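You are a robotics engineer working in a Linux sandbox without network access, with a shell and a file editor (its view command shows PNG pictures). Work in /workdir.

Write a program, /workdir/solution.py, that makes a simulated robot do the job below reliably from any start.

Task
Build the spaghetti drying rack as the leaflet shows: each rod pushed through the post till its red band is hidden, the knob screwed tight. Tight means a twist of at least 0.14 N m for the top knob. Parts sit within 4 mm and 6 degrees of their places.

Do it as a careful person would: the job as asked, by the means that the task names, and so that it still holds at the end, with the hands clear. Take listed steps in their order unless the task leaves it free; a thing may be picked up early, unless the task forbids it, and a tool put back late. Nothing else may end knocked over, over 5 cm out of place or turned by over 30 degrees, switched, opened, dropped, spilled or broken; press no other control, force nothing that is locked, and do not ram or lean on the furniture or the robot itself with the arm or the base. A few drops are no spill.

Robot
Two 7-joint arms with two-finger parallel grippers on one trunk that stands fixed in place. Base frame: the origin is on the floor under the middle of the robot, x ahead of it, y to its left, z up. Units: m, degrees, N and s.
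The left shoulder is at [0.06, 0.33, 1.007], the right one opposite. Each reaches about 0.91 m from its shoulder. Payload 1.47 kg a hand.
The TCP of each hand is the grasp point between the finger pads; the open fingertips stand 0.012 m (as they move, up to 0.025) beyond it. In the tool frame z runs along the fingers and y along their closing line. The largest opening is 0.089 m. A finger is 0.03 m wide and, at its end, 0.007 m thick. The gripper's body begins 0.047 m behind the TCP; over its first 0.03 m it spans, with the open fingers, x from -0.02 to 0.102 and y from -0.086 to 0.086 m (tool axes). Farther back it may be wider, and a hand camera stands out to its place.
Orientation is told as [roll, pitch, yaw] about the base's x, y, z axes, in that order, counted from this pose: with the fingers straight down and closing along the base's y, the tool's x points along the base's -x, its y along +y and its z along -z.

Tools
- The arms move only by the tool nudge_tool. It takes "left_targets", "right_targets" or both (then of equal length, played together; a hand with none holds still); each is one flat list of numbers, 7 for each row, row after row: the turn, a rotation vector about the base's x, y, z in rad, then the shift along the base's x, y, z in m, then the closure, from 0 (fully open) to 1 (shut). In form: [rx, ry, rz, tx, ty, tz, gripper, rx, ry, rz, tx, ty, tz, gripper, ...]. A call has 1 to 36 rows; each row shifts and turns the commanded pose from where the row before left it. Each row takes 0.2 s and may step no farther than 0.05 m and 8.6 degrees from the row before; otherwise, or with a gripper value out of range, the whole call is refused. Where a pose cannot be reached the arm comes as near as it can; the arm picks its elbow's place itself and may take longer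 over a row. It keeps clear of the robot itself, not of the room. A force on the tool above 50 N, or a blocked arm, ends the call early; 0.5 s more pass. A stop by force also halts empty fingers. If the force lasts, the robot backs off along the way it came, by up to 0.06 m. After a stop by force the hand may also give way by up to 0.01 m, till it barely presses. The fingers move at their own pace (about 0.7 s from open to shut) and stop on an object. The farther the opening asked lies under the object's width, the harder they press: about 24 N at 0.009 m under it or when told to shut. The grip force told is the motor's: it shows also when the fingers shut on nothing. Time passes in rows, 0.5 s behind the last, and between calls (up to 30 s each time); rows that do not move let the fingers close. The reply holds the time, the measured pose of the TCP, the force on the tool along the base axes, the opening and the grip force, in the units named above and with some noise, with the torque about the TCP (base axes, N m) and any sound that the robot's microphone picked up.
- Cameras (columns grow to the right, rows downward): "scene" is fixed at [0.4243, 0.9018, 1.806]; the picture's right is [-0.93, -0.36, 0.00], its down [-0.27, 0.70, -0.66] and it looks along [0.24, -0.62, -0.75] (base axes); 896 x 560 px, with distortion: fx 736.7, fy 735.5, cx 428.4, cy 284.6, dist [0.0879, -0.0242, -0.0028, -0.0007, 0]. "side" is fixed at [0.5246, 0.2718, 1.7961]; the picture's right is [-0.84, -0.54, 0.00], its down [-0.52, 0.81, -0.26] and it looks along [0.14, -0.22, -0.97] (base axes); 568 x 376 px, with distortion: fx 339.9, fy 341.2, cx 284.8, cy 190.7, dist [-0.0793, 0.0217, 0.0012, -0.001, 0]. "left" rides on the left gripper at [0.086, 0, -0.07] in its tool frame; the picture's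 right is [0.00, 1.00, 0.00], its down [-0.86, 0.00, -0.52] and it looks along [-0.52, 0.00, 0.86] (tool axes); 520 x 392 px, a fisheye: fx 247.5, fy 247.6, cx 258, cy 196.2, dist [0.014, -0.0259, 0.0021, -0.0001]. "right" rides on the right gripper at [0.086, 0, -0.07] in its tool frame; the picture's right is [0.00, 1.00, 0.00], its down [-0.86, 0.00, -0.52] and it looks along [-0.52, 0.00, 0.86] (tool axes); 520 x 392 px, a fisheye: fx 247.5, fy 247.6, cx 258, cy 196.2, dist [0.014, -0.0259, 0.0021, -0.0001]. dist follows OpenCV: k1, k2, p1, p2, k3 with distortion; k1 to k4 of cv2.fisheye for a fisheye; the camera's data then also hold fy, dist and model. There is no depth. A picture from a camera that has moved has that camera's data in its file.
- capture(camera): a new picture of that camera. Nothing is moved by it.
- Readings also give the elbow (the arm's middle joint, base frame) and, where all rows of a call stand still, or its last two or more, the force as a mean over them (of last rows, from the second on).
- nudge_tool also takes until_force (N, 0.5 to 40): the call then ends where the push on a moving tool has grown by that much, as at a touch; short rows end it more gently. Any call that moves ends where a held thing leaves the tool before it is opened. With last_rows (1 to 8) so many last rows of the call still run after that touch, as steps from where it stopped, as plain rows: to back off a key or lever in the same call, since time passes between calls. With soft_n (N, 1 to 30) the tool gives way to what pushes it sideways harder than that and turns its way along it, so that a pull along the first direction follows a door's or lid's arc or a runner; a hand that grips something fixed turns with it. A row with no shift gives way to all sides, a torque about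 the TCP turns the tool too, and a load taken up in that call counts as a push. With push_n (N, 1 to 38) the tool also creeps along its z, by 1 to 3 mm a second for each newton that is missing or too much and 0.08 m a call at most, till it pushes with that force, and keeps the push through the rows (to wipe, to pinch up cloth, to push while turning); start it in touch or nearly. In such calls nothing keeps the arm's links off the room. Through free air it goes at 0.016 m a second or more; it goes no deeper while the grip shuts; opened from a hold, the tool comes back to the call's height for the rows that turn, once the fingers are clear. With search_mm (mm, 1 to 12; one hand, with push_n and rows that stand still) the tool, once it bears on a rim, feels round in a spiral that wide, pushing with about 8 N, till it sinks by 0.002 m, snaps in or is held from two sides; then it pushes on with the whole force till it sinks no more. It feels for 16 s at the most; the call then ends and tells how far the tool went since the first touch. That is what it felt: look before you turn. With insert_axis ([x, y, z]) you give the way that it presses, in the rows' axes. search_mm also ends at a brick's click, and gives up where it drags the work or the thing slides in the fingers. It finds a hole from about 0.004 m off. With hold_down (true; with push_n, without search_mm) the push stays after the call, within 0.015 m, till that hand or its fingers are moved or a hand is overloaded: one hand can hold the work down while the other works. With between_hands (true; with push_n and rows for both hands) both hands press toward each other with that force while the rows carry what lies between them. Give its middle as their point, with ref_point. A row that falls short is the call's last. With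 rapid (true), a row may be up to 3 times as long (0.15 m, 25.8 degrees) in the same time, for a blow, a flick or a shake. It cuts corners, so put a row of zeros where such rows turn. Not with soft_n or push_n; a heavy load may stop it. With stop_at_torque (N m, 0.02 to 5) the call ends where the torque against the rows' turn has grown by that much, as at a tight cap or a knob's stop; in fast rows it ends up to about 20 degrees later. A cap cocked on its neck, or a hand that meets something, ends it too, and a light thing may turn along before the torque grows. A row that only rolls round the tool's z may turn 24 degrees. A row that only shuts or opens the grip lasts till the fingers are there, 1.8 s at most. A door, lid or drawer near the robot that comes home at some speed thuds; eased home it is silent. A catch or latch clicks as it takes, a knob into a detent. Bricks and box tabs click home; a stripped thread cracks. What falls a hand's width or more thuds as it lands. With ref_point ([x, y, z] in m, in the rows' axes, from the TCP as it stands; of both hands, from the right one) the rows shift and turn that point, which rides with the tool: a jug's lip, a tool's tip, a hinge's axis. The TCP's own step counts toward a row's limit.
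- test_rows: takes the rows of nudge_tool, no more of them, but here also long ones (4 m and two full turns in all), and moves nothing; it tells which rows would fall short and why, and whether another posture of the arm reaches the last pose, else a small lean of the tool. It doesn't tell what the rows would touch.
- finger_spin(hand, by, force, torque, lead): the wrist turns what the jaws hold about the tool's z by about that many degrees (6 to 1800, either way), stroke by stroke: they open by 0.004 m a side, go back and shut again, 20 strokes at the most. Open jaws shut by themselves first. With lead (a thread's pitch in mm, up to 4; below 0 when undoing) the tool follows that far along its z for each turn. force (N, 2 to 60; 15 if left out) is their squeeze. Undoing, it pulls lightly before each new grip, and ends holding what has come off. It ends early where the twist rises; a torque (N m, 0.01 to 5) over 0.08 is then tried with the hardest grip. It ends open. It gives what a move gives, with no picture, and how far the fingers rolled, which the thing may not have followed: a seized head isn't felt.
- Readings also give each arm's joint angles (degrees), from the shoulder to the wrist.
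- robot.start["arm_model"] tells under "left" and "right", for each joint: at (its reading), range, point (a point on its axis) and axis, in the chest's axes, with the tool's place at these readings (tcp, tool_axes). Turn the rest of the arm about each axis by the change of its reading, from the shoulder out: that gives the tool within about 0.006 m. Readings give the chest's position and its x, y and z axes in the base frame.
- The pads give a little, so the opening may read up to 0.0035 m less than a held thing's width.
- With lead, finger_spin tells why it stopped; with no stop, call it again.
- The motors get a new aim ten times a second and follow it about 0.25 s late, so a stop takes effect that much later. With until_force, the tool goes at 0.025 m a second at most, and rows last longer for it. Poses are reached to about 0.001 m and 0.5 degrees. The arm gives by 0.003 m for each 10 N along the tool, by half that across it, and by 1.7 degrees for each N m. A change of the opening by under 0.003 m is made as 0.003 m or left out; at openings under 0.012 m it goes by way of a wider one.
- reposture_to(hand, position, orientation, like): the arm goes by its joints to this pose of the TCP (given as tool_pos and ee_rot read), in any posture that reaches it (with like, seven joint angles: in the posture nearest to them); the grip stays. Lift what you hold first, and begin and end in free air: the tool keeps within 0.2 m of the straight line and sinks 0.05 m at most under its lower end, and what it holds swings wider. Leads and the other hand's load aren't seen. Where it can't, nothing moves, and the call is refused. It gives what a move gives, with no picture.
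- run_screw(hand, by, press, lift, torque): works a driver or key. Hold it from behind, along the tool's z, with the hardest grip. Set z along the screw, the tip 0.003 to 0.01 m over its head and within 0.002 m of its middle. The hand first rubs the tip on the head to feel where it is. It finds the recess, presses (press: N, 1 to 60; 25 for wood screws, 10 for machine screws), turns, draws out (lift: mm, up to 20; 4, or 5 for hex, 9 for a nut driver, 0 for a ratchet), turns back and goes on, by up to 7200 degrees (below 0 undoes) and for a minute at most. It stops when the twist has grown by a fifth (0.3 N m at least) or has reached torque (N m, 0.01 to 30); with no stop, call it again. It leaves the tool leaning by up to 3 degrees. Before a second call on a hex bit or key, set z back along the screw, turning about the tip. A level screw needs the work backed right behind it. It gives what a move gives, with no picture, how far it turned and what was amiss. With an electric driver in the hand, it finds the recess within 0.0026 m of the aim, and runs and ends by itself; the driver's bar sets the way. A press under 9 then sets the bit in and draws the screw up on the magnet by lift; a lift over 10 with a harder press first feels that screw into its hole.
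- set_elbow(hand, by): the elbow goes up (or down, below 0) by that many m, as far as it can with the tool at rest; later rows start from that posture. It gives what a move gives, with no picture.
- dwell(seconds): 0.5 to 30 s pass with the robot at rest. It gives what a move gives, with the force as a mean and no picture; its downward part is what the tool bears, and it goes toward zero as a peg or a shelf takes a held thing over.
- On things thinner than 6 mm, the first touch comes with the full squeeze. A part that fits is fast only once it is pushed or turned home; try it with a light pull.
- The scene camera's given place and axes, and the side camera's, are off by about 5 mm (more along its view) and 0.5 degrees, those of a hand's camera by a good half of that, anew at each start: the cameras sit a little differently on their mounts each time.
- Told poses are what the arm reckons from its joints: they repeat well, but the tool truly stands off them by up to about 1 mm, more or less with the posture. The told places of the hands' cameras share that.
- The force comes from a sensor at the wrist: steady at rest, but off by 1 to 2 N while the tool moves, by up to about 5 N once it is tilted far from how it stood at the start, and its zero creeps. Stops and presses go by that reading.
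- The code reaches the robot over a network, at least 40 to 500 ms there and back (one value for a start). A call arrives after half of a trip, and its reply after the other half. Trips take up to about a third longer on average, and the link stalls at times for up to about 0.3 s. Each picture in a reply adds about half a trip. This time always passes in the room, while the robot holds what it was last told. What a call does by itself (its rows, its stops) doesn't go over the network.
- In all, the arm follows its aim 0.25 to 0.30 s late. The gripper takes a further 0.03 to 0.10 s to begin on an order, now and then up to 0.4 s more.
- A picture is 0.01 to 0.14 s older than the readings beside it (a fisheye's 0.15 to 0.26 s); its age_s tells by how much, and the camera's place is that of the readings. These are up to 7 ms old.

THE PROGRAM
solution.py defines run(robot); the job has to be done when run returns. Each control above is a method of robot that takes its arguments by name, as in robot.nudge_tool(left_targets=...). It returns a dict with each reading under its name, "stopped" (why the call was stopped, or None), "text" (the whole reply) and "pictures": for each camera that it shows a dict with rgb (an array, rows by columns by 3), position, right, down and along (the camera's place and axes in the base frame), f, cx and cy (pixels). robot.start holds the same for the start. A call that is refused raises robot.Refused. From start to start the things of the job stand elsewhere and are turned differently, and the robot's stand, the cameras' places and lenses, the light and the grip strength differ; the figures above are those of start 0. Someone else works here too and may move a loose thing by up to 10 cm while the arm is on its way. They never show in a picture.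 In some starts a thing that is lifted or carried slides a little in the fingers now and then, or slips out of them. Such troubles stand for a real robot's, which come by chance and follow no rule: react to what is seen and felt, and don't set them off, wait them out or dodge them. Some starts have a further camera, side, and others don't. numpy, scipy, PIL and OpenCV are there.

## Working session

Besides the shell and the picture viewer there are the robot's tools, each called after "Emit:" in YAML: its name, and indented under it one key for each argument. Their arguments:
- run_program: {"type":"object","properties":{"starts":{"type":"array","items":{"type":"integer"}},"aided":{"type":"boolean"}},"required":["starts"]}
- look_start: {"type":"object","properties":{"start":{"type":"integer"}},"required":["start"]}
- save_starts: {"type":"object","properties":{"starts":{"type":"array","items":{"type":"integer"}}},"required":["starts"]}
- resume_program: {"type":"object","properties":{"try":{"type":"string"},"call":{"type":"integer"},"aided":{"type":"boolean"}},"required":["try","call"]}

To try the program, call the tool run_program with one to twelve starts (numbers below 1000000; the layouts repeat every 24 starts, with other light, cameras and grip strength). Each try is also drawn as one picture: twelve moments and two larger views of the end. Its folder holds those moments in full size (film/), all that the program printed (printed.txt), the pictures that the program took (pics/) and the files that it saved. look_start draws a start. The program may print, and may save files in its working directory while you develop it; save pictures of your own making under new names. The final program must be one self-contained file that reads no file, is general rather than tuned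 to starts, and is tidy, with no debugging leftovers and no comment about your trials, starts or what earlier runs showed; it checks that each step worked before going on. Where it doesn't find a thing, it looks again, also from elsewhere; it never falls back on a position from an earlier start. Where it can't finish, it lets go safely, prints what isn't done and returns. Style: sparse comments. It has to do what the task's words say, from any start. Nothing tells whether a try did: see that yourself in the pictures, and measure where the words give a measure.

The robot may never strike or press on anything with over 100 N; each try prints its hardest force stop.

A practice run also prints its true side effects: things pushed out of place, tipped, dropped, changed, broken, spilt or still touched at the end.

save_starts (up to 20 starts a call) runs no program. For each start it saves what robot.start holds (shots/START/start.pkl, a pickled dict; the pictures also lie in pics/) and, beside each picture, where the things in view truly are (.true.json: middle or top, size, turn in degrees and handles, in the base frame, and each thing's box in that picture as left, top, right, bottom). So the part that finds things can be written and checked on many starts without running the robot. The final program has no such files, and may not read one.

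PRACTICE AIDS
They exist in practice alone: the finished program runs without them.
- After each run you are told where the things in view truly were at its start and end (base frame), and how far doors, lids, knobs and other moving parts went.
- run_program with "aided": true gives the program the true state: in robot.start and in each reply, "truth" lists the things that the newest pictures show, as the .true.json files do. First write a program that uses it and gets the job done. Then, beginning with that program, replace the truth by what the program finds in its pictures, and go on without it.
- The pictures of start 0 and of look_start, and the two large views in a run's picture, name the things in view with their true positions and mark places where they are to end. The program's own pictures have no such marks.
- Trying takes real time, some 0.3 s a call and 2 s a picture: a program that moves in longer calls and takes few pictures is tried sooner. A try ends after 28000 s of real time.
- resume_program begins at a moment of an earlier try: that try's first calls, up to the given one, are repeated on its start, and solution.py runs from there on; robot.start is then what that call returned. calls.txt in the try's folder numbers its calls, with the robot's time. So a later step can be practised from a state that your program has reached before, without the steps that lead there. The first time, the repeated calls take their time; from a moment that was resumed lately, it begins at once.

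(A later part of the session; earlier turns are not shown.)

```bash
cd /workdir; cat src/c_fit.py src/e_arm.py; cat dev/devtail.py dev/mk.sh
```

```text
# ---------------------------------------------------------------- pictures and model fitting

class Body:
    """A shape with its pose: in the base frame, or in the tool frame of the hand that holds it."""

    def __init__(self, shape, pose, hand=None):
        self.shape, self.pose, self.hand = shape, pose, hand
        self.score, self.seen, self.spread = 0.0, 0, np.ones(6)

    def world(self, tools):
        return self.pose if self.hand is None else tools[self.hand] @ self.pose

    def solids(self, view):
        world = self.world(view.tools)
        return [(world @ at, half) for at, half in self.shape.solids]

    @property
    def at(self):
        return self.pose[:3, 3]


class View:
    def __init__(self, camera, picture, tools, widths, mounts):
        self.camera, self.tools, self.widths, self.mounts = camera, tools, widths, mounts
        self.rgb = np.ascontiguousarray(picture['rgb'][..., :3])
        self.focal = np.array([picture['f'], picture.get('fy', picture['f'])])
        self.centre = np.array([picture['cx'], picture['cy']])
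        self.dist = np.r_[picture.get('dist', []), np.zeros(5)]
        self.fisheye = picture.get('model') == 'fisheye'
        axes = np.array([picture['right'], picture['down'], picture['along']]).T
        self.told = frame(picture['position'], Rotation.from_matrix(axes).as_matrix())
        self.solids = [(tools[h] @ at, half) for h in tools for at, half in gripper_solids(widths[h])]
        self.solids += [box((0.07, 0, -0.075), (0.035, 0.025, 0.028), tools[h]) for h in tools if h != camera]
        self.image = self.rgb.astype(np.float32) * np.float32(170 / max(np.percentile(self.rgb[..., 0], 92), 60))

    @property
    def pose(self):
        return self.told @ twist(self.mounts.get(self.camera, np.zeros(6)))

    def lens(self, points):
        x, y, z = np.moveaxis(points, -1, 0)
        k = self.dist
        if self.fisheye:
            r = np.maximum(np.hypot(x, y), 1e-9)
            t = np.arctan2(r, z)
            t2 = np.minimum(t * t, 2.0)
            s = t * (1 + t2 * (k[0] + t2 * (k[1] + t2 * (k[2] + t2 * k[3])))) / r
            u, v = x * s, y * s
        else:
            x, y = x / np.maximum(z, 1e-3), y / np.maximum(z, 1e-3)
            r2 = np.minimum(x * x + y * y, 2.0)
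            s = 1 + r2 * (k[0] + r2 * (k[1] + r2 * k[4]))
            u = x * s + 2 * k[2] * x * y + k[3] * (r2 + 2 * x * x)
            v = y * s + k[2] * (r2 + 2 * y * y) + 2 * k[3] * x * y
        return np.stack([u, v], -1) * self.focal + self.centre

    def project(self, points):
        return self.lens(apply(inv(self.pose), points))

    def inside(self, px, margin=4):
        size = np.array(self.rgb.shape[1::-1])
        ok = ((px > margin) & (px < size - 1 - margin)).all(-1)
        return ok & (norm(px - self.centre, axis=-1) < 0.49 * size[0] - margin) if self.fisheye else ok

    def sample(self, px):
        px = px.astype(np.float32)
        return cv2.remap(self.image, px[..., 0], px[..., 1], cv2.INTER_CUBIC, borderMode=cv2.BORDER_REPLICATE)

    def edge_offsets(self, px, normal, colour, reach):
        """Offset along each normal to the best edge of the expected kind, and that edge's strength."""
        span = np.ceil(reach.max()) + 2
        s = np.arange(-span, span + 0.01, 0.5)
        line = px[:, None] + s[:, None] * normal[:, None]
        along = normal[:, None, ::-1] * (-1, 1)
        profile = sum(self.sample(line + o * along) for o in (-1, 0, 1)) / 3
        slope, s = profile[:, 3:] - profile[:, :-3], (s[3:] + s[:-3]) / 2
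        size = norm(slope, axis=2)
        falls = (slope * colour[:, None]).sum(2) <= -0.04 * size * norm(colour, axis=1)[:, None]
        peaks = (size[:, 1:-1] >= size[:, 2:]) & (size[:, 1:-1] >= size[:, :-2]) & falls[:, 1:-1]
        far = abs(s[1:-1]) / reach[:, None]
        merit = np.sqrt(size[:, 1:-1]) * peaks * np.exp(-0.5 * far ** 2) * (far < 1.4)
        rows, best = np.arange(len(px)), merit.argmax(1) + 1
        a, b, c = size[rows, best - 1], size[rows, best], size[rows, best + 1]
        offset = s[best] + np.clip(0.25 * (a - c) / np.minimum(a - 2 * b + c, -1e-6), -0.25, 0.25)
        return offset, b * (merit.max(1) > 0)


def measure(view, body, scene, reach):
    """For the body's visible edges: pixel errors, search ranges, strengths, worths, and slopes for twists."""
    world, camera = body.world(view.tools), view.pose
    local, eye = inv(camera) @ world, camera[:3, 3]
    edges = body.shape.edges(inv(local)[:3, 3])
    edges = edges[view.inside(view.lens(apply(local, edges[:, :3])))]
    points = apply(world, edges[:, :3])
    alike = first_hit(points, eye, [s for b in scene if b.shape.colour == body.shape.colour for s in b.solids(view)])
    unlike = view.solids + [s for b in scene if b.shape.colour != body.shape.colour for s in b.solids(view)]
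    visible = (alike > 0.995) & ~hidden(points, eye, unlike)
    if not visible.any():
        return *np.zeros((4, 0)), *np.zeros((2, 0, 6))
    edges = edges[visible]
    faint = np.isfinite(alike[visible]) & (edges[:, 9:] == body.shape.colour).all(1)
    seen = moved(edges, local)
    points = seen[:, :3]
    px = view.lens(points)
    slopes = np.stack([(view.lens(points + 1e-5 * e) - px) / 1e-5 for e in np.eye(3)], -1)
    normal = unit(np.einsum('nij,nj->ni', slopes, seen[:, 3:6]))[:, ::-1] * (-1, 1)
    normal *= np.where(np.einsum('ni,nij,nj->n', normal, slopes, seen[:, 6:9]) < 0, -1, 1)[:, None]
    gradient = np.einsum('ni,nij->nj', normal, slopes)
    ranges = np.clip(np.hypot(reach * 1e-3 * norm(gradient, axis=1), 1.3), 0, 24)
    offset, strength = view.edge_offsets(px, normal, edges[:, 9:] * ~faint[:, None], ranges)
    own = gradient @ local[:3, :3]
    return (offset, ranges, np.clip((strength - 5) / 15, 0, 1), np.where(faint, 0.25, 1.0),
            np.hstack([own, np.cross(edges[:, :3], own)]), -np.hstack([gradient, np.cross(points, gradient)]))


def give(mm, degrees):
    """How far a fit may move a body along and about its own axes."""
    return np.r_[np.broadcast_to(mm, 3) * 1e-3, np.radians(np.broadcast_to(degrees, 3))]


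MOUNT_GIVE = give(3, 0.35)


def fit(views, bodies, gives, others=(), reach=4.0, calibrate=()):
    """Fits the bodies' poses, and the mounts of the cameras named, to edges up to reach mm away."""
    sigma = np.concatenate(list(gives) + [MOUNT_GIVE] * len(calibrate))
    first, scene = [b.pose for b in bodies], list(bodies) + [b for b in others if b not in bodies]
    mounts = views[0].mounts
    for reach in (reach, 0.7 * reach, 0.45 * reach, min(0.25 * reach, 1.5), 0.6):
        found = []
        for i, body in enumerate(bodies):
            for view in views:
                *numbers, own, camera = measure(view, body, scene, reach)
                rows = np.zeros((len(own), len(sigma) // 6, 6))
                rows[:, i] = own
                if view.camera in calibrate:
                    rows[:, len(bodies) + calibrate.index(view.camera)] = camera
                found.append((*numbers, np.full(len(own), i), rows.reshape(len(own), len(sigma))))
        error, ranges, strength, worth, owner, slopes = map(np.concatenate, zip(*found))
        state = np.concatenate([untwist(inv(a) @ b.pose) for a, b in zip(first, bodies)]
                               + [mounts[c] for c in calibrate])
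        change = np.zeros(len(sigma))
        for scale in (1.0, 0.7, 0.5, 0.35, 0.35):
            w = strength * worth / (1 + ((error - slopes @ change) / (scale * ranges)) ** 2) ** 2
            information = slopes.T @ (w[:, None] * slopes) + np.diag(sigma ** -2.0)
            change = np.linalg.solve(information, slopes.T @ (w * error) - state / sigma ** 2)
        for body, step in zip(bodies, change.reshape(-1, 6)):
            body.pose = body.pose @ twist(step)
        for camera, step in zip(calibrate, change.reshape(-1, 6)[len(bodies):]):
            mounts[camera] = mounts[camera] + step
    good = worth * np.sqrt(strength) * np.exp(-0.5 * ((error - slopes @ change) / (0.6 * ranges)) ** 2)
    spreads = np.sqrt(np.diag(inv(information))).reshape(-1, 6)
    for i, body in enumerate(bodies):
        body.seen = float(worth[owner == i].sum())
        body.score = float(good[owner == i].sum() / max(body.seen, 20))
        body.spread = spreads[i]

# ---------------------------------------------------------------- arms

HANDS = ('left', 'right')
FINGERS_DOWN = np.diag([-1.0, 1.0, -1.0])
OPEN = 0.089


class Chain:
    """One arm's kinematics, for choosing postures."""

    def __init__(self, start, hand):
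        model = start['arm_model'][hand]
        chest = frame(start['chest position'], Rotation.from_matrix(np.array(start['chest axes']).T).as_matrix())
        self.at, self.limits = np.radians(model['at']), np.radians(model['range'])
        self.points, self.axes = apply(chest, model['point']), unit(np.array(model['axis']) @ chest[:3, :3].T)
        self.tool = chest @ frame(model['tcp'], Rotation.from_matrix(np.array(model['tool_axes']).T).as_matrix())
        self.shoulder = self.points[0]

    def forward(self, joints):
        turns = Rotation.from_rotvec(self.axes * (joints - self.at)[:, None]).as_matrix()
        pose, points, axes = np.eye(4), [], []
        for point, axis, rot in zip(self.points, self.axes, turns):
            points.append(apply(pose, point)), axes.append(pose[:3, :3] @ axis)
            pose = pose @ frame(point - rot @ point, rot)
        return pose @ self.tool, np.array(points), np.array(axes)

    def descend(self, goal, joints, rounds=60):
        joints = np.array(joints, float)
        for _ in range(rounds):
            tool, points, axes = self.forward(joints)
            error = step_between(tool, goal) * (1, 1, 1, 0.3, 0.3, 0.3)
            slopes = np.vstack([np.cross(axes, tool[:3, 3] - points).T, 0.3 * axes.T])
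            inverse = slopes.T @ inv(slopes @ slopes.T + 1e-4 * np.eye(6))
            relax = -joints * (0, 0, 0.4, 0, 0.02, 0, 0)
            change = inverse @ error + relax - inverse @ (slopes @ relax)
            joints = np.clip(joints + change * min(1, 0.3 / max(abs(change).max(), 1e-9)),
                             self.limits[:, 0] + 0.05, self.limits[:, 1] - 0.05)
            if abs(change).max() < 2e-3:
                break
        return joints if norm(error) < 0.002 else None

    def posture(self, goal):
        """An elbow-up posture for the goal, or None."""
        wrist = apply(goal, (0, 0, -0.247)) - self.shoulder
        sign = self.axes[0, 2]
        facing = np.radians(azimuth(wrist))
        level = hand_at((0, 0, 0), azimuth(wrist), angle(goal[:3, 2], -EZ))
        roll = sign * np.arctan2(level[:3, 1] @ goal[:3, 0], level[:3, 0] @ goal[:3, 0])
        for side in (0.0, 1.2, -1.2):
            joints = self.descend(goal, (sign * facing, 0.4, 0, 1.6, side, 0.9, np.clip(roll - side, -2.9, 2.9)))
            if joints is not None and abs(joints[4]) < 2.4:
                return joints
        return None


class Arms:
    """Moves the hands and takes pictures."""

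    def __init__(self, robot):
        self.robot, self.reading, self.mounts = robot, dict(robot.start), {}
        self.chains = {h: Chain(robot.start, h) for h in HANDS}
        self.aim = {h: self.tool(h) for h in HANDS}
        self.closure = {h: 0.0 for h in HANDS}
        self.stopped, self.text = None, ''

    def tool(self, hand):
        rot = Rotation.from_euler('xyz', self.reading[hand + '_ee_rot'], degrees=True).as_matrix()
        return frame(self.reading[hand + '_tool_pos'], rot @ FINGERS_DOWN)

    def tools(self):
        return {h: self.tool(h) for h in HANDS}

    def width(self, hand):
        return self.reading[hand + '_width']

    def force(self, hand):
        return np.array(self.reading[hand + '_contact_force'])

    def call(self, control, **arguments):
        reply = getattr(self.robot, control)(**arguments)
        self.reading.update(reply)
        self.stopped, self.text = reply.get('stopped'), reply.get('text', '')
        return reply

    def look(self, camera):
        picture = self.robot.capture(camera=camera)['pictures'][camera]
        return View(camera, picture, self.tools(), {h: self.width(h) for h in HANDS}, self.mounts)

    def play(self, hand, poses, **options):
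        """Sends poses as rows; False if the call ended early."""
        for i in range(0, len(poses), 36):
            rows = []
            for pose in poses[i:i + 36]:
                step = step_between(self.aim[hand], pose)
                rows += [*step[3:], *step[:3], self.closure[hand]]
                self.aim[hand] = pose
            self.call('nudge_tool', **{hand + '_targets': [float(x) for x in rows]}, **options)
            if self.stopped or 'out of reach' in self.text or 'push_n' in options:
                self.aim[hand] = self.tool(hand)
            if self.stopped or 'out of reach' in self.text:
                return False
        return True

    def move(self, hand, *goals, speed=0.2, rest=2, **options):
        """Straight lines through the goals, easing in and out; False if stopped on the way."""
        poses, last = [], self.aim[hand]
        for goal in goals:
            step = step_between(last, goal)
            n = int(np.ceil(1.5 * max(norm(step[:3]) / (0.2 * speed), np.degrees(norm(step[3:])) / 8.4, 1e-3)))
            t = np.arange(1, n + 1) / n
            poses += [stepped(last, step * s) for s in t * t * (3 - 2 * t)]
            last = goal
        return self.play(hand, poses + [last] * rest, **options)

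    def go(self, hand, *goals, speed=0.2):
        """A move through free air that has to arrive."""
        if not self.move(hand, *goals, speed=speed):
            raise Failed(f'the {hand} hand was stopped on its way')
        miss = step_between(self.tool(hand), goals[-1])
        if (norm(miss[:3]) > 0.002 or norm(miss[3:]) > 0.012) and norm(self.force(hand)) < 6:
            self.aim[hand] = self.tool(hand)
            self.move(hand, goals[-1], speed=speed)

    def home_in(self, hand, goal, point=(0, 0, 0), within=0.0004, free=None):
        """Works round the arm's dead band until a point of the tool frame is at its place."""
        for _ in range(8):
            miss = apply(goal, point) - apply(self.tool(hand), point)
            if free is not None:
                miss -= free * (miss @ free)
            if norm(miss) < within:
                break
            aim = frame(0.6 * miss) @ self.aim[hand]
            away = frame(0.003 * (-goal[:3, 2] if free is None else -free)) @ aim
            self.play(hand, [away, aim, aim, aim])

    def feel(self, hand, way, force, step=0.004):
        """Moves along way until a touch; True if there was one."""
        n = int(np.ceil(norm(way) / step))
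        poses = [frame(np.asarray(way) * i / n) @ self.aim[hand] for i in range(1, n + 1)]
        return not self.play(hand, poses, until_force=force)

    def grip(self, hand, width=0.0):
        self.closure[hand] = float(np.clip(1 - width / OPEN, 0, 1))
        self.play(hand, [self.aim[hand]])
        return self.width(hand)

    def repose(self, hand, goal):
        """Goes to the goal by the joints, in an elbow-up posture."""
        joints = self.chains[hand].posture(goal)
        if joints is None:
            raise Failed(f'the {hand} hand cannot reach there')
        angles = Rotation.from_matrix(goal[:3, :3] @ FINGERS_DOWN).as_euler('xyz', degrees=True)
        self.call('reposture_to', hand=hand, position=goal[:3, 3].tolist(), orientation=angles.tolist(),
                  like=np.degrees(joints).tolist())
        self.aim[hand] = self.tool(hand) if self.stopped else goal


# ======== dev helpers
import pickle, time, os
np.set_printoptions(precision=4, suppress=True, linewidth=170)
def draw(view, bodies, name, others=(), sc=2):
    im = cv2.resize(view.rgb[:, :, ::-1], None, fx=sc, fy=sc, interpolation=cv2.INTER_CUBIC)
    cam = view.pose
    solids = view.solids + [(b.world(view.tools) @ at, half) for b in list(bodies)+list(others) for at, half in b.shape.solids]
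    for b in bodies:
        w = b.world(view.tools); e = b.shape.edges(apply(inv(w), cam[:3, 3])); P = apply(w, e[:, :3]); h = hidden(P, cam[:3, 3], solids)
        for u, hh in zip(view.project(P), h):
            if not hh and abs(u).max()<3000:
                c=np.round(u * sc + (sc-1)/2).astype(int)
                if sc>1: cv2.circle(im, tuple(c), 1, (255, 255, 0), -1)
                elif 0<=c[0]<im.shape[1] and 0<=c[1]<im.shape[0]: im[c[1],c[0]]=(255,255,0)
    if name: cv2.imwrite(name, im)
    return im
def desc(T):
    return f"p{np.round(T[:3,3]*1000,1)} xaz{azimuth(T[:3,0]):.1f} z{np.round(T[:3,2],3)}"
def rel(T):
    v=untwist(T); return f"{np.round(v[:3]*1000,1)}mm {np.round(np.degrees(v[3:]),1)}deg"
def st(A,h,t=''):
    r=A.reading; print(f"{t} t{r['time_s']} {r[h+'_tool_pos']} {r[h+'_ee_rot']} F{r[h+'_contact_force']} T{r[h+'_wrist_torque']} w{r[h+'_width']} g{r[h+'_gripper_force']}", 'STOP' if A.stopped else '')
_look=Arms.look; _call=Arms.call; _n=[0,0]
def look(self,camera):
    r=self.robot.capture(camera=camera); _n[0]+=1; _n[1]+=1; self.truth=r.get('truth')
    v=View(camera, r['pictures'][camera], self.tools(), {h: self.width(h) for h in HANDS}, self.mounts); v.n=_n[0]
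    pickle.dump(dict(camera=camera,pic=r['pictures'][camera],tools=v.tools,widths=v.widths,truth=self.truth,mounts=dict(self.mounts)),open(f'v{_n[0]:03d}.pkl','wb'))
    return v
def call(self,control,**kw):
    _n[1]+=1
    r=_call(self,control,**kw)
    extra=[l for l in self.text.split('\n') if not l.startswith(('left_','right_','chest','time_s')) and 'joints allow' not in l and l!=self.stopped and l.strip()]
    if (self.stopped and 'as much as was asked' not in self.stopped) or extra: print(f'  [call {_n[1]} {control}]',self.stopped or '',extra or '')
    return r
Arms.look=look; Arms.call=call
def loadv(f,mounts=None):
    o=pickle.load(open(f,'rb')); v=View(o['camera'],o['pic'],o['tools'],o['widths'],o['mounts'] if mounts is None else mounts); v.truth=o['truth']; return v
def tru(A,name):
    return [t for t in (A.truth or []) if t['name']==name and 'centre' in t]
def resume(robot,path):
    S=pickle.load(open(path,'rb'))
    for k,v in S['start'].items(): robot.start.setdefault(k,v)
    A=Arms(robot); A.mounts.update(S['mounts']); A.closure.update(S.get('closure',{})); _n[1]=S.get('n',0)
    for h in HANDS:
        if h not in S.get('closure',{}): A.closure[h]=float(np.clip(1-A.width(h)/OPEN,0,1))
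    if 'aim' in S: A.aim.update(S['aim'])
    return A,S
def save(A,name,**kw):
    print('SAVED',name,'CALL',_n[1])
    pickle.dump(dict(kw,mounts=dict(A.mounts),closure=dict(A.closure),aim=dict(A.aim),n=_n[1],start={k:v for k,v in A.robot.start.items() if k!='pictures'}),open(name+'.pkl','wb'))
def trs(A,*names):
    print('   truth',[(t['name'],t['centre'],t.get('yaw'),t.get('tilt')) for n in names for t in tru(A,n)])
#!/bin/sh
# mk.sh [extra files]: builds solution.py from src + extras
cd /workdir; cat src/*.py dev/devtail.py > dev/S.py
if [ $# -gt 0 ]; then cat dev/S.py "$@" > solution.py; else cat src/*.py > solution.py; fi
```

```bash
cd /workdir; cat dev/x8.py dev/x7.py | head -220; cat dev/show.py dev/tv.py; ls runs/017_start1; cat shots/1/pics/*scene.true.json | head -c 2500
```

```text
def run(robot):
    A=Arms(robot); L,Rr='left','right'
    A.repose(Rr,hand_at((.5,-.24,1.02),0,25)); A.repose(L,hand_at((.5,.24,1.02),0,25))
    A.look(L); A.look(Rr); A.look('scene')
    A.go(L,hand_at((.58,.40,.93),-25,20)); A.look(L)
    A.go(L,hand_at((.60,.12,.92),20,10)); A.look(L)
    A.go(Rr,hand_at((.58,-.32,.92),20,20)); A.look(Rr)

def run(robot):
    A,S=resume(robot,'/workdir/runs/015_start46/s7.pkl'); L,Rr='left','right'; _n[1]=177; A.aim=A.tools(); A.closure[L]=1-.05/OPEN
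    def ck(t=''):
        v=A.look(Rr); st(A,L,t); trs(A,'rack post','top knob','lower foot'); return v
    ck()
    for i in range(6):
        k=np.array(tru(A,'top knob')[0]['centre']); g=frame(k+(0.0015,0,.0195),A.tool(L)[:3,:3]); A.aim=A.tools(); A.go(L,g)
        A.call('finger_spin',hand=L,by=720,lead=1.0,torque=.2); ck(f'spin{i}')
        if 'rolled: 720' not in A.text: break
    print(A.text)
    v=A.look(L); draw(v,[],'d1.png'); v=A.look(Rr); draw(v,[],'d2.png')
    A.aim=A.tools(); A.grip(L); g=A.aim[L]; st(A,L,'grip')
    g=g@turn(EZ,0)
    print(A.reading['left_joint angles'])
    for i in range(1,9):
        A.play(L,[g@turn(EZ,1.5*i)]*3); st(A,L,f'tw{1.5*i}')
    ck()
    A.play(L,[A.tool(L)]*3); A.grip(L,.06); ck()
import sys,pickle,cv2,numpy as np
out=sys.argv[1]; sc=float(sys.argv[2]); nc=int(sys.argv[3]); ims=[]
for f in sys.argv[4:]:
    if f.endswith('.pkl'): im=pickle.load(open(f,'rb'))['pic']['rgb'][:,:,::-1]
    else: im=cv2.imread(f)
    im=cv2.resize(im,None,fx=sc,fy=sc,interpolation=cv2.INTER_CUBIC)
    cv2.putText(im,f.split('/')[-1],(5,18),0,.6,(0,255,255),1); ims.append(im)
H=max(i.shape[0] for i in ims);W=max(i.shape[1] for i in ims)
ims=[cv2.copyMakeBorder(i,0,H-i.shape[0],0,W-i.shape[1],0) for i in ims]
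while len(ims)%nc: ims.append(ims[0]*0)
cv2.imwrite(out,np.vstack([np.hstack(ims[k:k+nc]) for k in range(0,len(ims),nc)]))
import sys,glob,pickle
run=sys.argv[1]; names=sys.argv[2:]
for f in sorted(glob.glob(f'/workdir/runs/{run}*/v*.pkl')):
    o=pickle.load(open(f,'rb'))
    print(f.split('/')[-1],o['camera'],[(t['name'],t['centre'],t.get('yaw'),t.get('tilt')) for t in o['truth'] or [] if 'centre' in t and (t['name'] in names or ('rods' in names and t['name']=='drying rod' and t['centre'][2]>.775))], o['tools']['left'][:3,3].round(4))
calls.txt
film
film.png
pics
printed.txt
solution.py
v001.pkl
v002.pkl
v003.pkl
v004.pkl
v005.pkl
v006.pkl
{"time_s": 0.0, "things": [{"name": "lower foot", "centre": [0.726, 0.092, 0.754], "size": [0.26, 0.046, 0.028], "yaw": -91.0, "tilt": 0, "foot_top_z": [0.74, 0.768], "box": [383, 246, 455, 366]}, {"name": "upper foot", "centre": [0.761, 0.287, 0.762], "size": [0.26, 0.046, 0.028], "yaw": -11.0, "tilt": 0, "foot_top_z": [0.748, 0.776], "box": [297, 337, 434, 433]}, {"name": "rack post", "centre": [0.701, 0.421, 0.766], "size": [0.036, 0.036, 0.323], "yaw": -90.0, "tilt": 90, "foot_top_z": [0.747, 0.785], "box": [275, 424, 462, 511]}, {"name": "drying rod", "centre": [0.72, -0.084, 0.766], "size": [0.26, 0.012, 0.012], "yaw": -3.0, "tilt": 8, "foot_top_z": [0.759, 0.773], "box": [396, 212, 513, 255]}, {"name": "drying rod", "centre": [0.719, -0.113, 0.766], "size": [0.26, 0.012, 0.012], "yaw": -3.0, "tilt": 8, "foot_top_z": [0.759, 0.773], "box": [402, 203, 517, 245]}, {"name": "drying rod", "centre": [0.717, -0.142, 0.766], "size": [0.26, 0.012, 0.012], "yaw": -3.0, "tilt": 8, "foot_top_z": [0.759, 0.773], "box": [407, 194, 522, 235]}, {"name": "drying rod", "centre": [0.716, -0.171, 0.766], "size": [0.26, 0.012, 0.012], "yaw": -3.0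, "tilt": 8, "foot_top_z": [0.759, 0.773], "box": [412, 185, 526, 224]}, {"name": "drying rod", "centre": [0.715, -0.201, 0.766], "size": [0.26, 0.012, 0.012], "yaw": -3.0, "tilt": 8, "foot_top_z": [0.759, 0.773], "box": [417, 175, 530, 215]}, {"name": "drying rod", "centre": [0.713, -0.229, 0.766], "size": [0.26, 0.012, 0.012], "yaw": -3.0, "tilt": 8, "foot_top_z": [0.759, 0.773], "box": [422, 167, 534, 205]}, {"name": "drying rod", "centre": [0.712, -0.258, 0.766], "size": [0.26, 0.012, 0.012], "yaw": -3.0, "tilt": 8, "foot_top_z": [0.759, 0.773], "box": [428, 158, 537, 196]}, {"name": "drying rod", "centre": [0.711, -0.288, 0.766], "size": [0.26, 0.012, 0.012], "yaw": -3.0, "tilt": 8, "foot_top_z": [0.759, 0.773], "box": [432, 149, 542, 187]}, {"name": "drying rod", "centre": [0.709, -0.316, 0.766], "size": [0.26, 0.012, 0.012], "yaw": -3.0, "tilt": 8, "foot_top_z": [0.759, 0.773], "box": [436, 141, 546, 179]}, {"name": "top knob", "centre": [0.551, 0.281, 0.766], "size": [0.034, 0.034, 0.037], "yaw": 70.0, "tilt": 0, "foot_top_z": [0.748, 0.785], "box": [469, 406, 489, 429]}, {"name": "tumbler", "centre": [0.416, -0.764, 0.674], "size": [0.08, 0.078, 0.092], "yaw": 180.0, "tilt": 0, "foot_top_z": [0.628, 0.72], "box": [621, 72, 661, 119]}, {"name": "bread roll", "centre": [0.586, -0.749, 0.658], "corners": [[0.598, -0.793, 0
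```

```bash
cd /workdir; python dev/show.py dev/v/a.png 0.8 3 runs/017_start1/v00{1,2,4,5,6}.pkl; python dev/show.py dev/v/b.png 1 1 runs/017_start1/v003.pkl
```

```text
(no output)
```

View /workdir/dev/v/a.png

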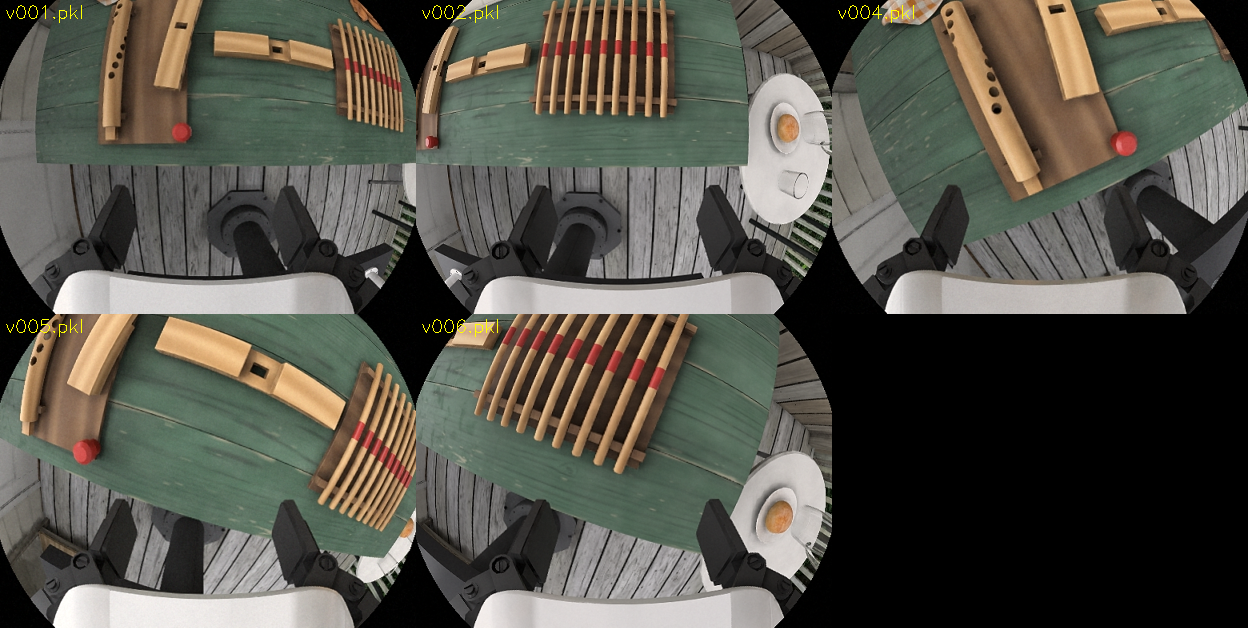

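View /workdir/dev/v/b.png

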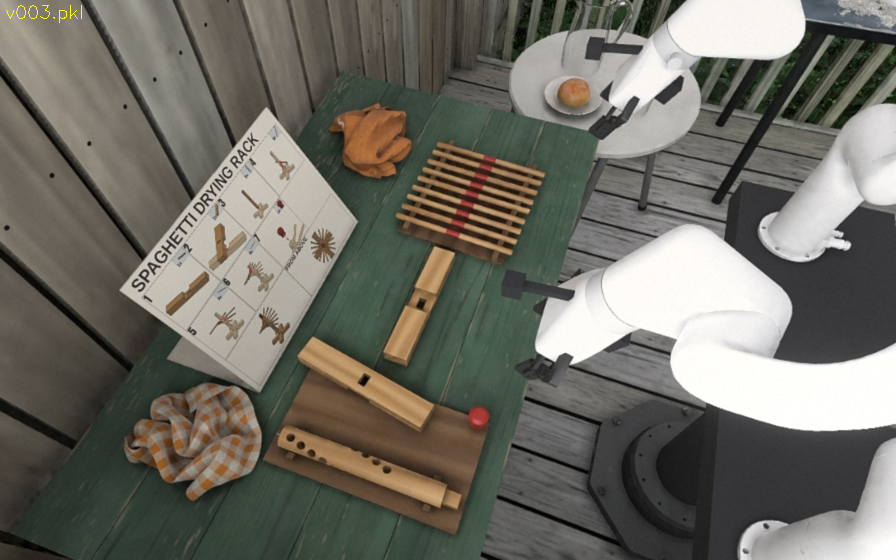

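```bash
cd /workdir; for f in 1 2 3 4 5 6; do echo "#### x$f"; cat dev/x$f.py; done | cut -c1-230
```

```text
#### x1

def run(robot):
    A=Arms(robot); A.truth=robot.start['truth']; L,Rr='left','right'
    lf,uf,po,kn=[tru(A,n)[0] for n in ('lower foot','upper foot','rack post','top knob')]
    LF=Body(LowerFoot(),upright((*lf['centre'][:2],.74),wrap(lf['yaw']-90,180)+90))
    UF=Body(UpperFoot(),upright((*uf['centre'][:2],.748),wrap(uf['yaw'],180)))
    P=Body(Post(),lying(np.array(po['centre'])-bearing(po['yaw']+90)*.134,po['yaw']+90))
    A.repose(Rr,hand_at((.5,-.3,.98),0,15)); A.repose(L,hand_at((.6,.25,.92),0,10)); st(A,L)
    vs=[A.look(L)]
    for p,hd in (((.66,.30,.86),0),((.66,.22,.85),-50),((.68,.2,.85),50),(apply(LF.pose,(.05,0,.1)),azimuth(LF.pose[:3,0])-180)):
        A.go(L,hand_at(p,hd)); vs.append(A.look(L))
    G=[give((8,8,2),(.3,.3,5)),give((8,8,2),(.3,.3,5)),give((8,8,2),(1,3,15))]
    fit(vs,[LF,UF,P],G,calibrate=L,reaches=(10,6,4,2.5,1.5,1.5))
    for B in (LF,UF,P): print(desc(B.pose),B.score,B.seen)
    print(A.mounts)
    z0=LF.at[2]
    g=hand_at(apply(LF.pose,(.04,0,.027)),azimuth(LF.pose[:3,0])-180)
    A.grip(L,.07); A.go(L,shift(z=.04)@g); A.go(L,g,speed=.08); st(A,L,'at'); A.grip(L); st(A,L,'grip')
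    LF.pose=inv(A.tool(L))@LF.pose; LF.hand=L
    A.go(L,shift(z=.04)@g,speed=.1); st(A,L,'lift')
    v=A.look(L); old=LF.pose; fit([v],[LF],[give((3,2,2),(1,4,2))]); print('in hand',rel(inv(old)@LF.pose),LF.score); draw(v,[LF],'d1.png')
    W=upright((.61,.08,z0),80)
    goal=W@inv(LF.pose)
    A.go(L,shift(z=.04)@goal,shift(z=.006)@goal,speed=.12); print(A.feel(L,(0,0,-.012),3,.002)); st(A,L,'down')
    LF.pose=LF.world(A.tools()); LF.hand=None; print(desc(LF.pose))
    A.grip(L,.07); A.go(L,shift(z=.08)@A.aim[L])
    LF.pose=upright((*LF.at[:2],z0),azimuth(LF.pose[:3,0]))
    v=A.look(L); fit([v],[LF],[give((3,3,.1),(.1,.1,2))]); print(desc(LF.pose),LF.score)
    # upper foot
    g=hand_at(apply(UF.pose,(-.045,0,.028)),azimuth(UF.pose[:3,0]))
    A.grip(L,.066); A.go(L,shift(z=.08)@g); v=A.look(L); fit([v],[UF],[give((3,3,.1),(.1,.1,2))],[P]); print(desc(UF.pose),UF.score)
    g=hand_at(apply(UF.pose,(-.045,0,.028)),azimuth(UF.pose[:3,0]))
    A.go(L,shift(z=.03)@g); A.go(L,g,speed=.08); st(A,L,'at'); A.grip(L); st(A,L,'grip')
    UF.pose=inv(A.tool(L))@UF.pose; UF.hand=L
    A.go(L,shift(z=.05)@g,speed=.1); st(A,L,'lift')
    v=A.look(L); old=UF.pose; fit([v],[UF],[give((3,2,2),(1,4,2))]); print('in hand',rel(inv(old)@UF.pose),UF.score); draw(v,[UF],'d2.png')
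    seat=LF.pose@turn(EZ,-90)
    goal=seat@inv(UF.pose)
    A.go(L,shift(z=.06)@goal,shift(z=.02)@goal,speed=.15)
    v=A.look(L); old=LF.pose; fit([v],[LF,UF],[give((2,2,.1),(.1,.1,2)),give(1,1)]); print('over',rel(inv(old)@LF.pose),LF.score,UF.score); draw(v,[LF,UF],'d3.png')
    seat=LF.pose@turn(EZ,-90); goal=seat@inv(UF.pose)
    A.go(L,shift(z=.017)@goal,speed=.05); print(rel(inv(seat)@UF.world(A.tools())))
    A.home_in(L,shift(z=.017)@goal,apply(UF.pose,(0,0,0))); print(rel(inv(seat)@UF.world(A.tools()))); print('CALL',_n[1])
    for i in range(3):
        t=A.feel(L,(0,0,-.008),5,.002); st(A,L,f'feel {t}'); print(rel(inv(seat)@UF.world(A.tools())))
        if t: break
    v=A.look(L); draw(v,[LF,UF],'d4.png')
    A.play(L,[A.aim[L]]*3,push_n=20,search_mm=3); st(A,L,'search'); print(rel(inv(seat)@UF.world(A.tools())))
    v=A.look(L); draw(v,[LF,UF],'d5.png')
    print([ (t['name'],t['centre'],t['yaw']) for t in A.truth if 'foot' in t['name']])
    A.go(L,shift(z=.012)@A.tool(L),speed=.03); st(A,L,'pull')
    v=A.look(L); draw(v,[LF,UF],'d6.png')
    print([ (t['name'],t['centre'],t['yaw']) for t in A.truth if 'foot' in t['name']])
    A.feel(L,(0,0,-.02),8,.002); st(A,L,'down')
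    A.grip(L,.07); A.go(L,shift(z=.08)@A.aim[L])
    X=Body(Cross(),LF.pose); v=A.look(L); fit([v],[X],[give((3,3,1),(.1,.1,2))]); print(desc(X.pose),X.score); draw(v,[X],'d7.png')
    print('CALL',_n[1])
    pickle.dump(dict(X=X.pose,P=P.pose,mounts=A.mounts,start={k:v for k,v in robot.start.items() if k!='pictures'}),open('state.pkl','wb'))
#### x2

def run(robot):
    A,S=resume(robot,'/workdir/runs/009_start46/state.pkl'); L,Rr='left','right'; _n[1]=51
    X=Body(Cross(),S['X']); P=Body(Post(),S['P'])
    A.go(L,shift(z=.03)@A.aim[L])
    def grasp(): return hand_at(apply(P.pose,(0,0,.12))+(0,0,.010),azimuth(P.pose[:3,2]))
    A.grip(L,.06); A.go(L,shift(-.08,0,.08)@grasp()); vs=[A.look(L)]; A.go(L,shift(z=.06)@grasp()); vs.append(A.look(L))
    fit(vs,[P],[give((3,1,3),(1,2,10))]); print(desc(P.pose),P.score,P.pose[:3,0])
    g=grasp(); A.go(L,g,speed=.08); st(A,L,'at'); A.grip(L); st(A,L,'grip')
    P.pose=inv(A.tool(L))@P.pose; P.hand=L
    A.go(L,shift(z=.06)@g,speed=.1); st(A,L,'lift')
    v=A.look(L); old=P.pose; fit([v],[P],[give((1,2,2),(4,1,5))]); print('in hand',rel(inv(old)@P.pose),P.score); draw(v,[P],'d1.png')
    seat=X.pose@shift(z=FOOT_H)
    goal=seat@inv(P.pose); print(desc(goal))
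    # right camera calibration on the cross
    rs=[]
    for p,hd,tl in (((0,-.02,.1),90,0),((-.03,-.02,.10),30,0),((.02,-.06,.09),120,20),((0,-.13,.04),90,50)):
        g=hand_at(X.at+p,hd,tl)
        if not rs: A.repose(Rr,g)
        else: A.go(Rr,g)
        rs.append(A.look(Rr))
    old=X.pose; fit(rs,[X],[give((1,1,1),(.2,.2,1))],calibrate=Rr,reaches=(10,6,4,2.5,1.5,1.5)); print('right cal',rel(inv(old)@X.pose),X.score,A.mounts[Rr]); X.pose=old
    A.go(Rr,hand_at(X.at+(0.02,-.15,.035),97,65)); st(A,Rr)
    mid=hand_at((.66,.26,.95),azimuth(goal[:3,2]),45)
    A.go(L,shift(z=.09)@A.aim[L],mid,shift(z=.08)@goal,speed=.15); st(A,L,'up'); print(A.reading['left_joint angles'])
    A.go(L,shift(z=.034)@goal,speed=.08)
    v=A.look(L); old=P.pose; fit([v],[P],[give((1,2,2),(4,1,5))]); print('in hand',rel(inv(old)@P.pose),P.score); draw(v,[P,X],'d2.png')
    save(A,'s1',X=X.pose,P=P.pose)
    v=A.look(Rr); X2=Body(Cross(),X.pose); P2=Body(Post(),P.pose,L); draw(v,[P2,X2],'d3.png')
    fit([v],[X2,P2],[give((2,2,.5),(.2,.2,1)),give(2,(2,2,3))]); draw(v,[P2,X2],'d4.png')
    print('left est',rel(inv(seat)@P.world(A.tools())),'right est',rel(inv(X2.pose@shift(z=FOOT_H))@P2.world(A.tools())),X2.score,P2.score)
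    goal=seat@inv(P.pose)
    A.go(L,shift(z=.030)@goal,speed=.05); A.home_in(L,shift(z=.030)@goal,apply(P.pose,(0,0,-TENON_H)),free=EZ); print(rel(inv(seat)@P.world(A.tools())))
    for i in range(5):
        t=A.feel(L,(0,0,-.008),8,.002); st(A,L,f'feel {t}'); print(rel(inv(seat)@P.world(A.tools())))
        if t: break
    v=A.look(Rr); draw(v,[P,X],'d5.png'); trs(A,'lower foot','upper foot','rack post')
    save(A,'s2',X=X.pose,P=P.pose)
#### x3

def run(robot):
    A,S=resume(robot,'/workdir/runs/010_start46/s2.pkl'); L,Rr='left','right'
    X=Body(Cross(),S['X']); P=Body(Post(),S['P'],L); seat=X.pose@shift(z=FOOT_H)
    A.go(Rr,shift(z=.03)@A.aim[Rr])
    def rep(t):
        st(A,L,t); print('    ',rel(inv(seat)@P.world(A.tools())))
    def ck():
        v=A.look(Rr); trs(A,'lower foot','upper foot','rack post'); return v
    A.move(L,shift(z=.008)@A.aim[L],speed=.02); rep('pull'); ck()
    A.feel(L,(0,0,-.02),6,.002); rep('down')
    base=A.aim[L]
    for d in (3,6,9,12):
        A.play(L,[shift(z=-d/1000)@base]*4); rep(f'press{d}')
    ck()
    A.move(L,base,speed=.02); rep('relax')
    A.move(L,shift(z=.008)@A.tool(L),speed=.02); rep('pull'); ck()
    A.feel(L,(0,0,-.02),6,.002); rep('down')
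    A.grip(L,.07); A.go(L,A.aim[L]@shift(z=-.07),speed=.1); ck()
    K=Body(Rack([(Cross(),np.eye(4)),(Post(seated=True),shift(z=FOOT_H))]),X.pose)
    vs=[A.look(L),A.look(Rr)]; fit(vs,[K],[give((3,3,1),(.1,.1,2))]); print(desc(K.pose),K.score); draw(vs[0],[K],'d1.png')
    # top hold
    top=apply(K.pose,(0,0,FOOT_H+POST_H))
    g=hand_at(top+(0,0,.06),0,10)
    A.go(L,shift(-.03,0,.15)@A.aim[L]); A.repose(L,hand_at(top+(-.06,0,.08),0,10)); A.go(L,g); st(A,L,'over'); print(A.reading['left_joint angles'])
    v=A.look(L); draw(v,[K],'d2.png')
    save(A,'s3',K=K.pose)
#### x4

def run(robot):
    A,S=resume(robot,'/workdir/runs/010_start46/s2.pkl'); L,Rr='left','right'; _n[1]=101
    A.aim=A.tools(); A.closure[L]=1-.07/OPEN
    K=Body(Rack([(Cross(),np.eye(4)),(Post(seated=True),shift(z=FOOT_H))]),upright((.6082,.080,.740),77.6))
    top=apply(K.pose,(0,0,FOOT_H+POST_H))
    A.repose(L,hand_at(top+(-.08,0.03,.08),0,20)); st(A,L,'over'); print(A.reading['left_joint angles'])
    P=Body(Post(seated=True),K.pose@shift(z=FOOT_H)); X=Body(Cross(),K.pose)
    vs=[A.look(L)]
    def hole(k): return P.world(A.tools())@hole_frame(k)
    def need(k): return wrap(90-azimuth(hole(k)[:3,2]),180)
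    print('need',need(0))
    A.go(L,hand_at(top+(0,0,.045),90-need(0))); st(A,L,'over'); print(A.reading['left_joint angles'])
    vs.append(A.look(L)); fit(vs,[P,X],[give((3,3,1),(1,1,4)),give((3,3,1),(.1,.1,2))]); print(desc(P.pose),P.score,desc(X.pose),X.score); draw(vs[0],[P,X],'d1.png'); draw(vs[1],[P,X],'d2.png')
    top=apply(P.pose,(0,0,POST_H)); n=need(0)
    g=hand_at(top+(0,0,.006),90-n); A.grip(L,.06); A.go(L,g,speed=.06); A.grip(L); st(A,L,'grip')
    P.pose=inv(A.tool(L))@P.pose; P.hand=L
    g2=turn(EZ,n,top)@g
    A.play(L,[turn(EZ,n*t,top)@g for t in np.linspace(0,1,int(abs(n)/3)+2)[1:]]+[g2]*2); st(A,L,'turned')
    v=A.look(L); old=P.pose; X.pose=turn(EZ,n,top)@X.pose; fit([v],[P,X],[give((2,2,1),(1,1,6)),give((3,3,1),(.1,.1,6))]); print(rel(inv(old)@P.pose),P.score,desc(P.world(A.tools())),desc(X.pose),X.score); draw(v,[P,X],'d3.png'); 
    # rod
    A.go(Rr,shift(z=.05)@A.aim[Rr]); A.repose(Rr,hand_at((.60,-.15,.87),-18,40)); v=A.look(Rr)
    rods=sorted(tru(A,'drying rod'),key=lambda t:-t['centre'][1]); RB=[Body(Rod(),lying(t['centre'],wrap(t['yaw'],180))) for t in rods]
    R=RB[0]; fit([v],RB[:3],[give((2,.3,3),(.1,2,.01))]*3,RB[3:]); print(desc(R.pose),R.score,rods[0]['centre'])
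    def grasp(): return hand_at(apply(R.pose,(0,0,-.065)),azimuth(R.pose[:3,2]),56,.015)
    A.grip(Rr,.028); A.go(Rr,shift(z=.03)@grasp()); v=A.look(Rr); fit([v],RB[:3],[give((2,.3,3),(.1,2,.01))]*3,RB[3:]); print(desc(R.pose),R.score); draw(v,RB,'d4.png')
    g=grasp(); A.go(Rr,shift(z=.012)@g); print(A.feel(Rr,(0,0,-.012),3,.002)); st(A,Rr,'at'); A.grip(Rr); st(A,Rr,'grip')
    R.pose=inv(A.tool(Rr))@R.pose; R.hand=Rr
    A.go(Rr,shift(z=.05)@g,speed=.1); st(A,Rr,'lift')
    v=A.look(Rr); old=R.pose; fit([v],[R],[give((1,2,3),(4,1,.01))],RB[1:]); print('in hand',rel(inv(old)@R.pose),R.score); draw(v,[R],'d5.png')
    save(A,'s4',X=X.pose,P=P.pose,R=R.pose)
#### x5

def run(robot):
    A,S=resume(robot,'/workdir/runs/012_start46/s4.pkl'); L,Rr='left','right'
    R=Body(Rod(),S['R'],Rr)
    A.grip(L,.06); v=A.look(L); t=tru(A,'rack post')[0]; print(t)
    A.go(L,hand_at((*t['centre'][:2],1.055),90),speed=.05); A.grip(L); v=A.look(L); t=tru(A,'rack post')[0]; print(t); st(A,L)
    P=Body(Post(seated=True),inv(A.tool(L))@upright((*t['centre'][:2],.768),t['yaw']),L); X=Body(Cross(),P.world(A.tools())@shift(z=-.028))
    def hole(k):
        h=P.world(A.tools())@hole_frame(k)
        return h if h[1,2]>0 else h@turn(EY,180)
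    def goal(gap): return hole(0)@shift(z=-POST_R-gap-ROD_L/2)@inv(R.pose)
    def rep(t):
        e=inv(hole(0))@R.world(A.tools()); st(A,Rr,t); print('     tip',apply(e,(0,0,ROD_L/2))*1000,rel(e),'L',A.force(L))
    g=goal(.03); print(desc(g))
    up=shift(z=.06)@A.aim[Rr]; A.go(Rr,up)
    A.go(Rr,frame((g[0,3],g[1,3]-.02,up[2,3]),g[:3,:3]),g); print(A.reading['right_joint angles'])
    v=A.look(Rr); fit([v],[P,X,R],[give((2,2,2),(1,1,4)),give((3,3,1),(.1,.1,2)),give((1,1,2),(1,1,.01))]); print(desc(P.world(A.tools())),P.score,desc(X.pose),X.score,R.score,rel(inv(S['R'])@R.pose)); draw(v,[P,X,R],'d1.png')
    A.go(Rr,goal(.006),speed=.05)
    v=A.look(Rr); vl=A.look(L); fit([v,vl],[P,X,R],[give((1,1,1),(1,1,2)),give((3,3,1),(.1,.1,2)),give((1,1,2),(1,1,.01))],reach=2); print(desc(P.world(A.tools())),P.score,desc(X.pose),X.score,R.score,rel(inv(S['R'])@R.pose)); dra
    ax=hole(0)[:3,2]
    A.go(Rr,goal(.004),speed=.05); A.home_in(Rr,goal(.004),apply(R.pose,(0,0,ROD_L/2)),free=ax); rep('aimed')
    for d in (.008,.008,.012,.02,.03,.03,.03,.014):
        t=A.feel(Rr,ax*d,6,.002); rep(f'feel {t}')
        if t: break
    v=A.look(Rr); draw(v,[P,X,R],'d4.png'); trs(A,'rack post'); print([t for t in tru(A,'drying rod') if t['centre'][2]>.8])
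    A.grip(Rr,.03); A.go(Rr,shift(0,-.03,.04)@A.aim[Rr],speed=.08)
    v=A.look(Rr); draw(v,[P,X],'d5.png'); trs(A,'rack post'); print([t for t in tru(A,'drying rod') if t['centre'][2]>.8])
    A.go(Rr,shift(0,-.1,.04)@A.aim[Rr])
    # knob
    top=apply(P.world(A.tools()),(0,0,POST_H)); A.grip(L,.06); A.go(L,shift(z=.04)@A.aim[L],speed=.08)
    v=A.look(L); kn=tru(A,'top knob') or [dict(centre=[.555,.357,.766])]; K=Body(Knob(),frame((*kn[0]['centre'][:2],.748)))
    A.go(L,hand_at((.55,.33,1.09),30)); A.repose(L,hand_at(K.at+(0,0,.12),0)); v=A.look(L); A.go(L,hand_at(K.at+(0,0,.075),0)); v2=A.look(L)
    fit([v,v2],[K],[give((4,4,1),.1)]); print(desc(K.pose),K.score); draw(v2,[K],'d6.png')
    g=hand_at(K.at+(0,0,.04),0); A.go(L,g,speed=.06); A.grip(L); st(A,L,'grip'); K.pose=inv(A.tool(L))@K.pose; K.hand=L
    A.go(L,shift(z=.05)@g,speed=.1); v=A.look(L); old=K.pose; fit([v],[K],[give(2,(3,3,.1))]); print(rel(inv(old)@K.pose),K.score); draw(v,[K],'d7.png')
    A.go(L,hand_at((.55,.33,1.12),0)); A.go(L,hand_at(top+(0,0,.065),0)); st(A,L,'over'); print(A.reading['left_joint angles'])
    v=A.look(L); draw(v,[K],'d8.png'); trs(A,'rack post','top knob')
    save(A,'s6',K=K.pose)
#### x6

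def run(robot):
    A,S=resume(robot,'/workdir/runs/014_start46/s6.pkl'); L,Rr='left','right'
    def ck(t=''):
        v=A.look(Rr); st(A,L,t); trs(A,'rack post','top knob'); return v
    v=A.look(L); p=np.array(tru(A,'rack post')[0]['centre']); k=np.array(tru(A,'top knob')[0]['centre']); print(p,k)
    A.repose(Rr,hand_at((p[0],p[1]-.17,1.0),90,100)); ck('start')
    d=p-k; d[2]=-.008
    g=frame(d)@A.tool(L); A.go(L,g,speed=.05); A.home_in(L,g,free=EZ); ck('aimed')
    print(A.feel(L,(0,0,-.02),4,.002)); ck('touch')
    save(A,'s7')
    for i in range(4):
        A.call('finger_spin',hand=L,by=360,lead=1.0,torque=.2); ck(f'spin{i}'); print(A.reading['left_joint angles'])
```

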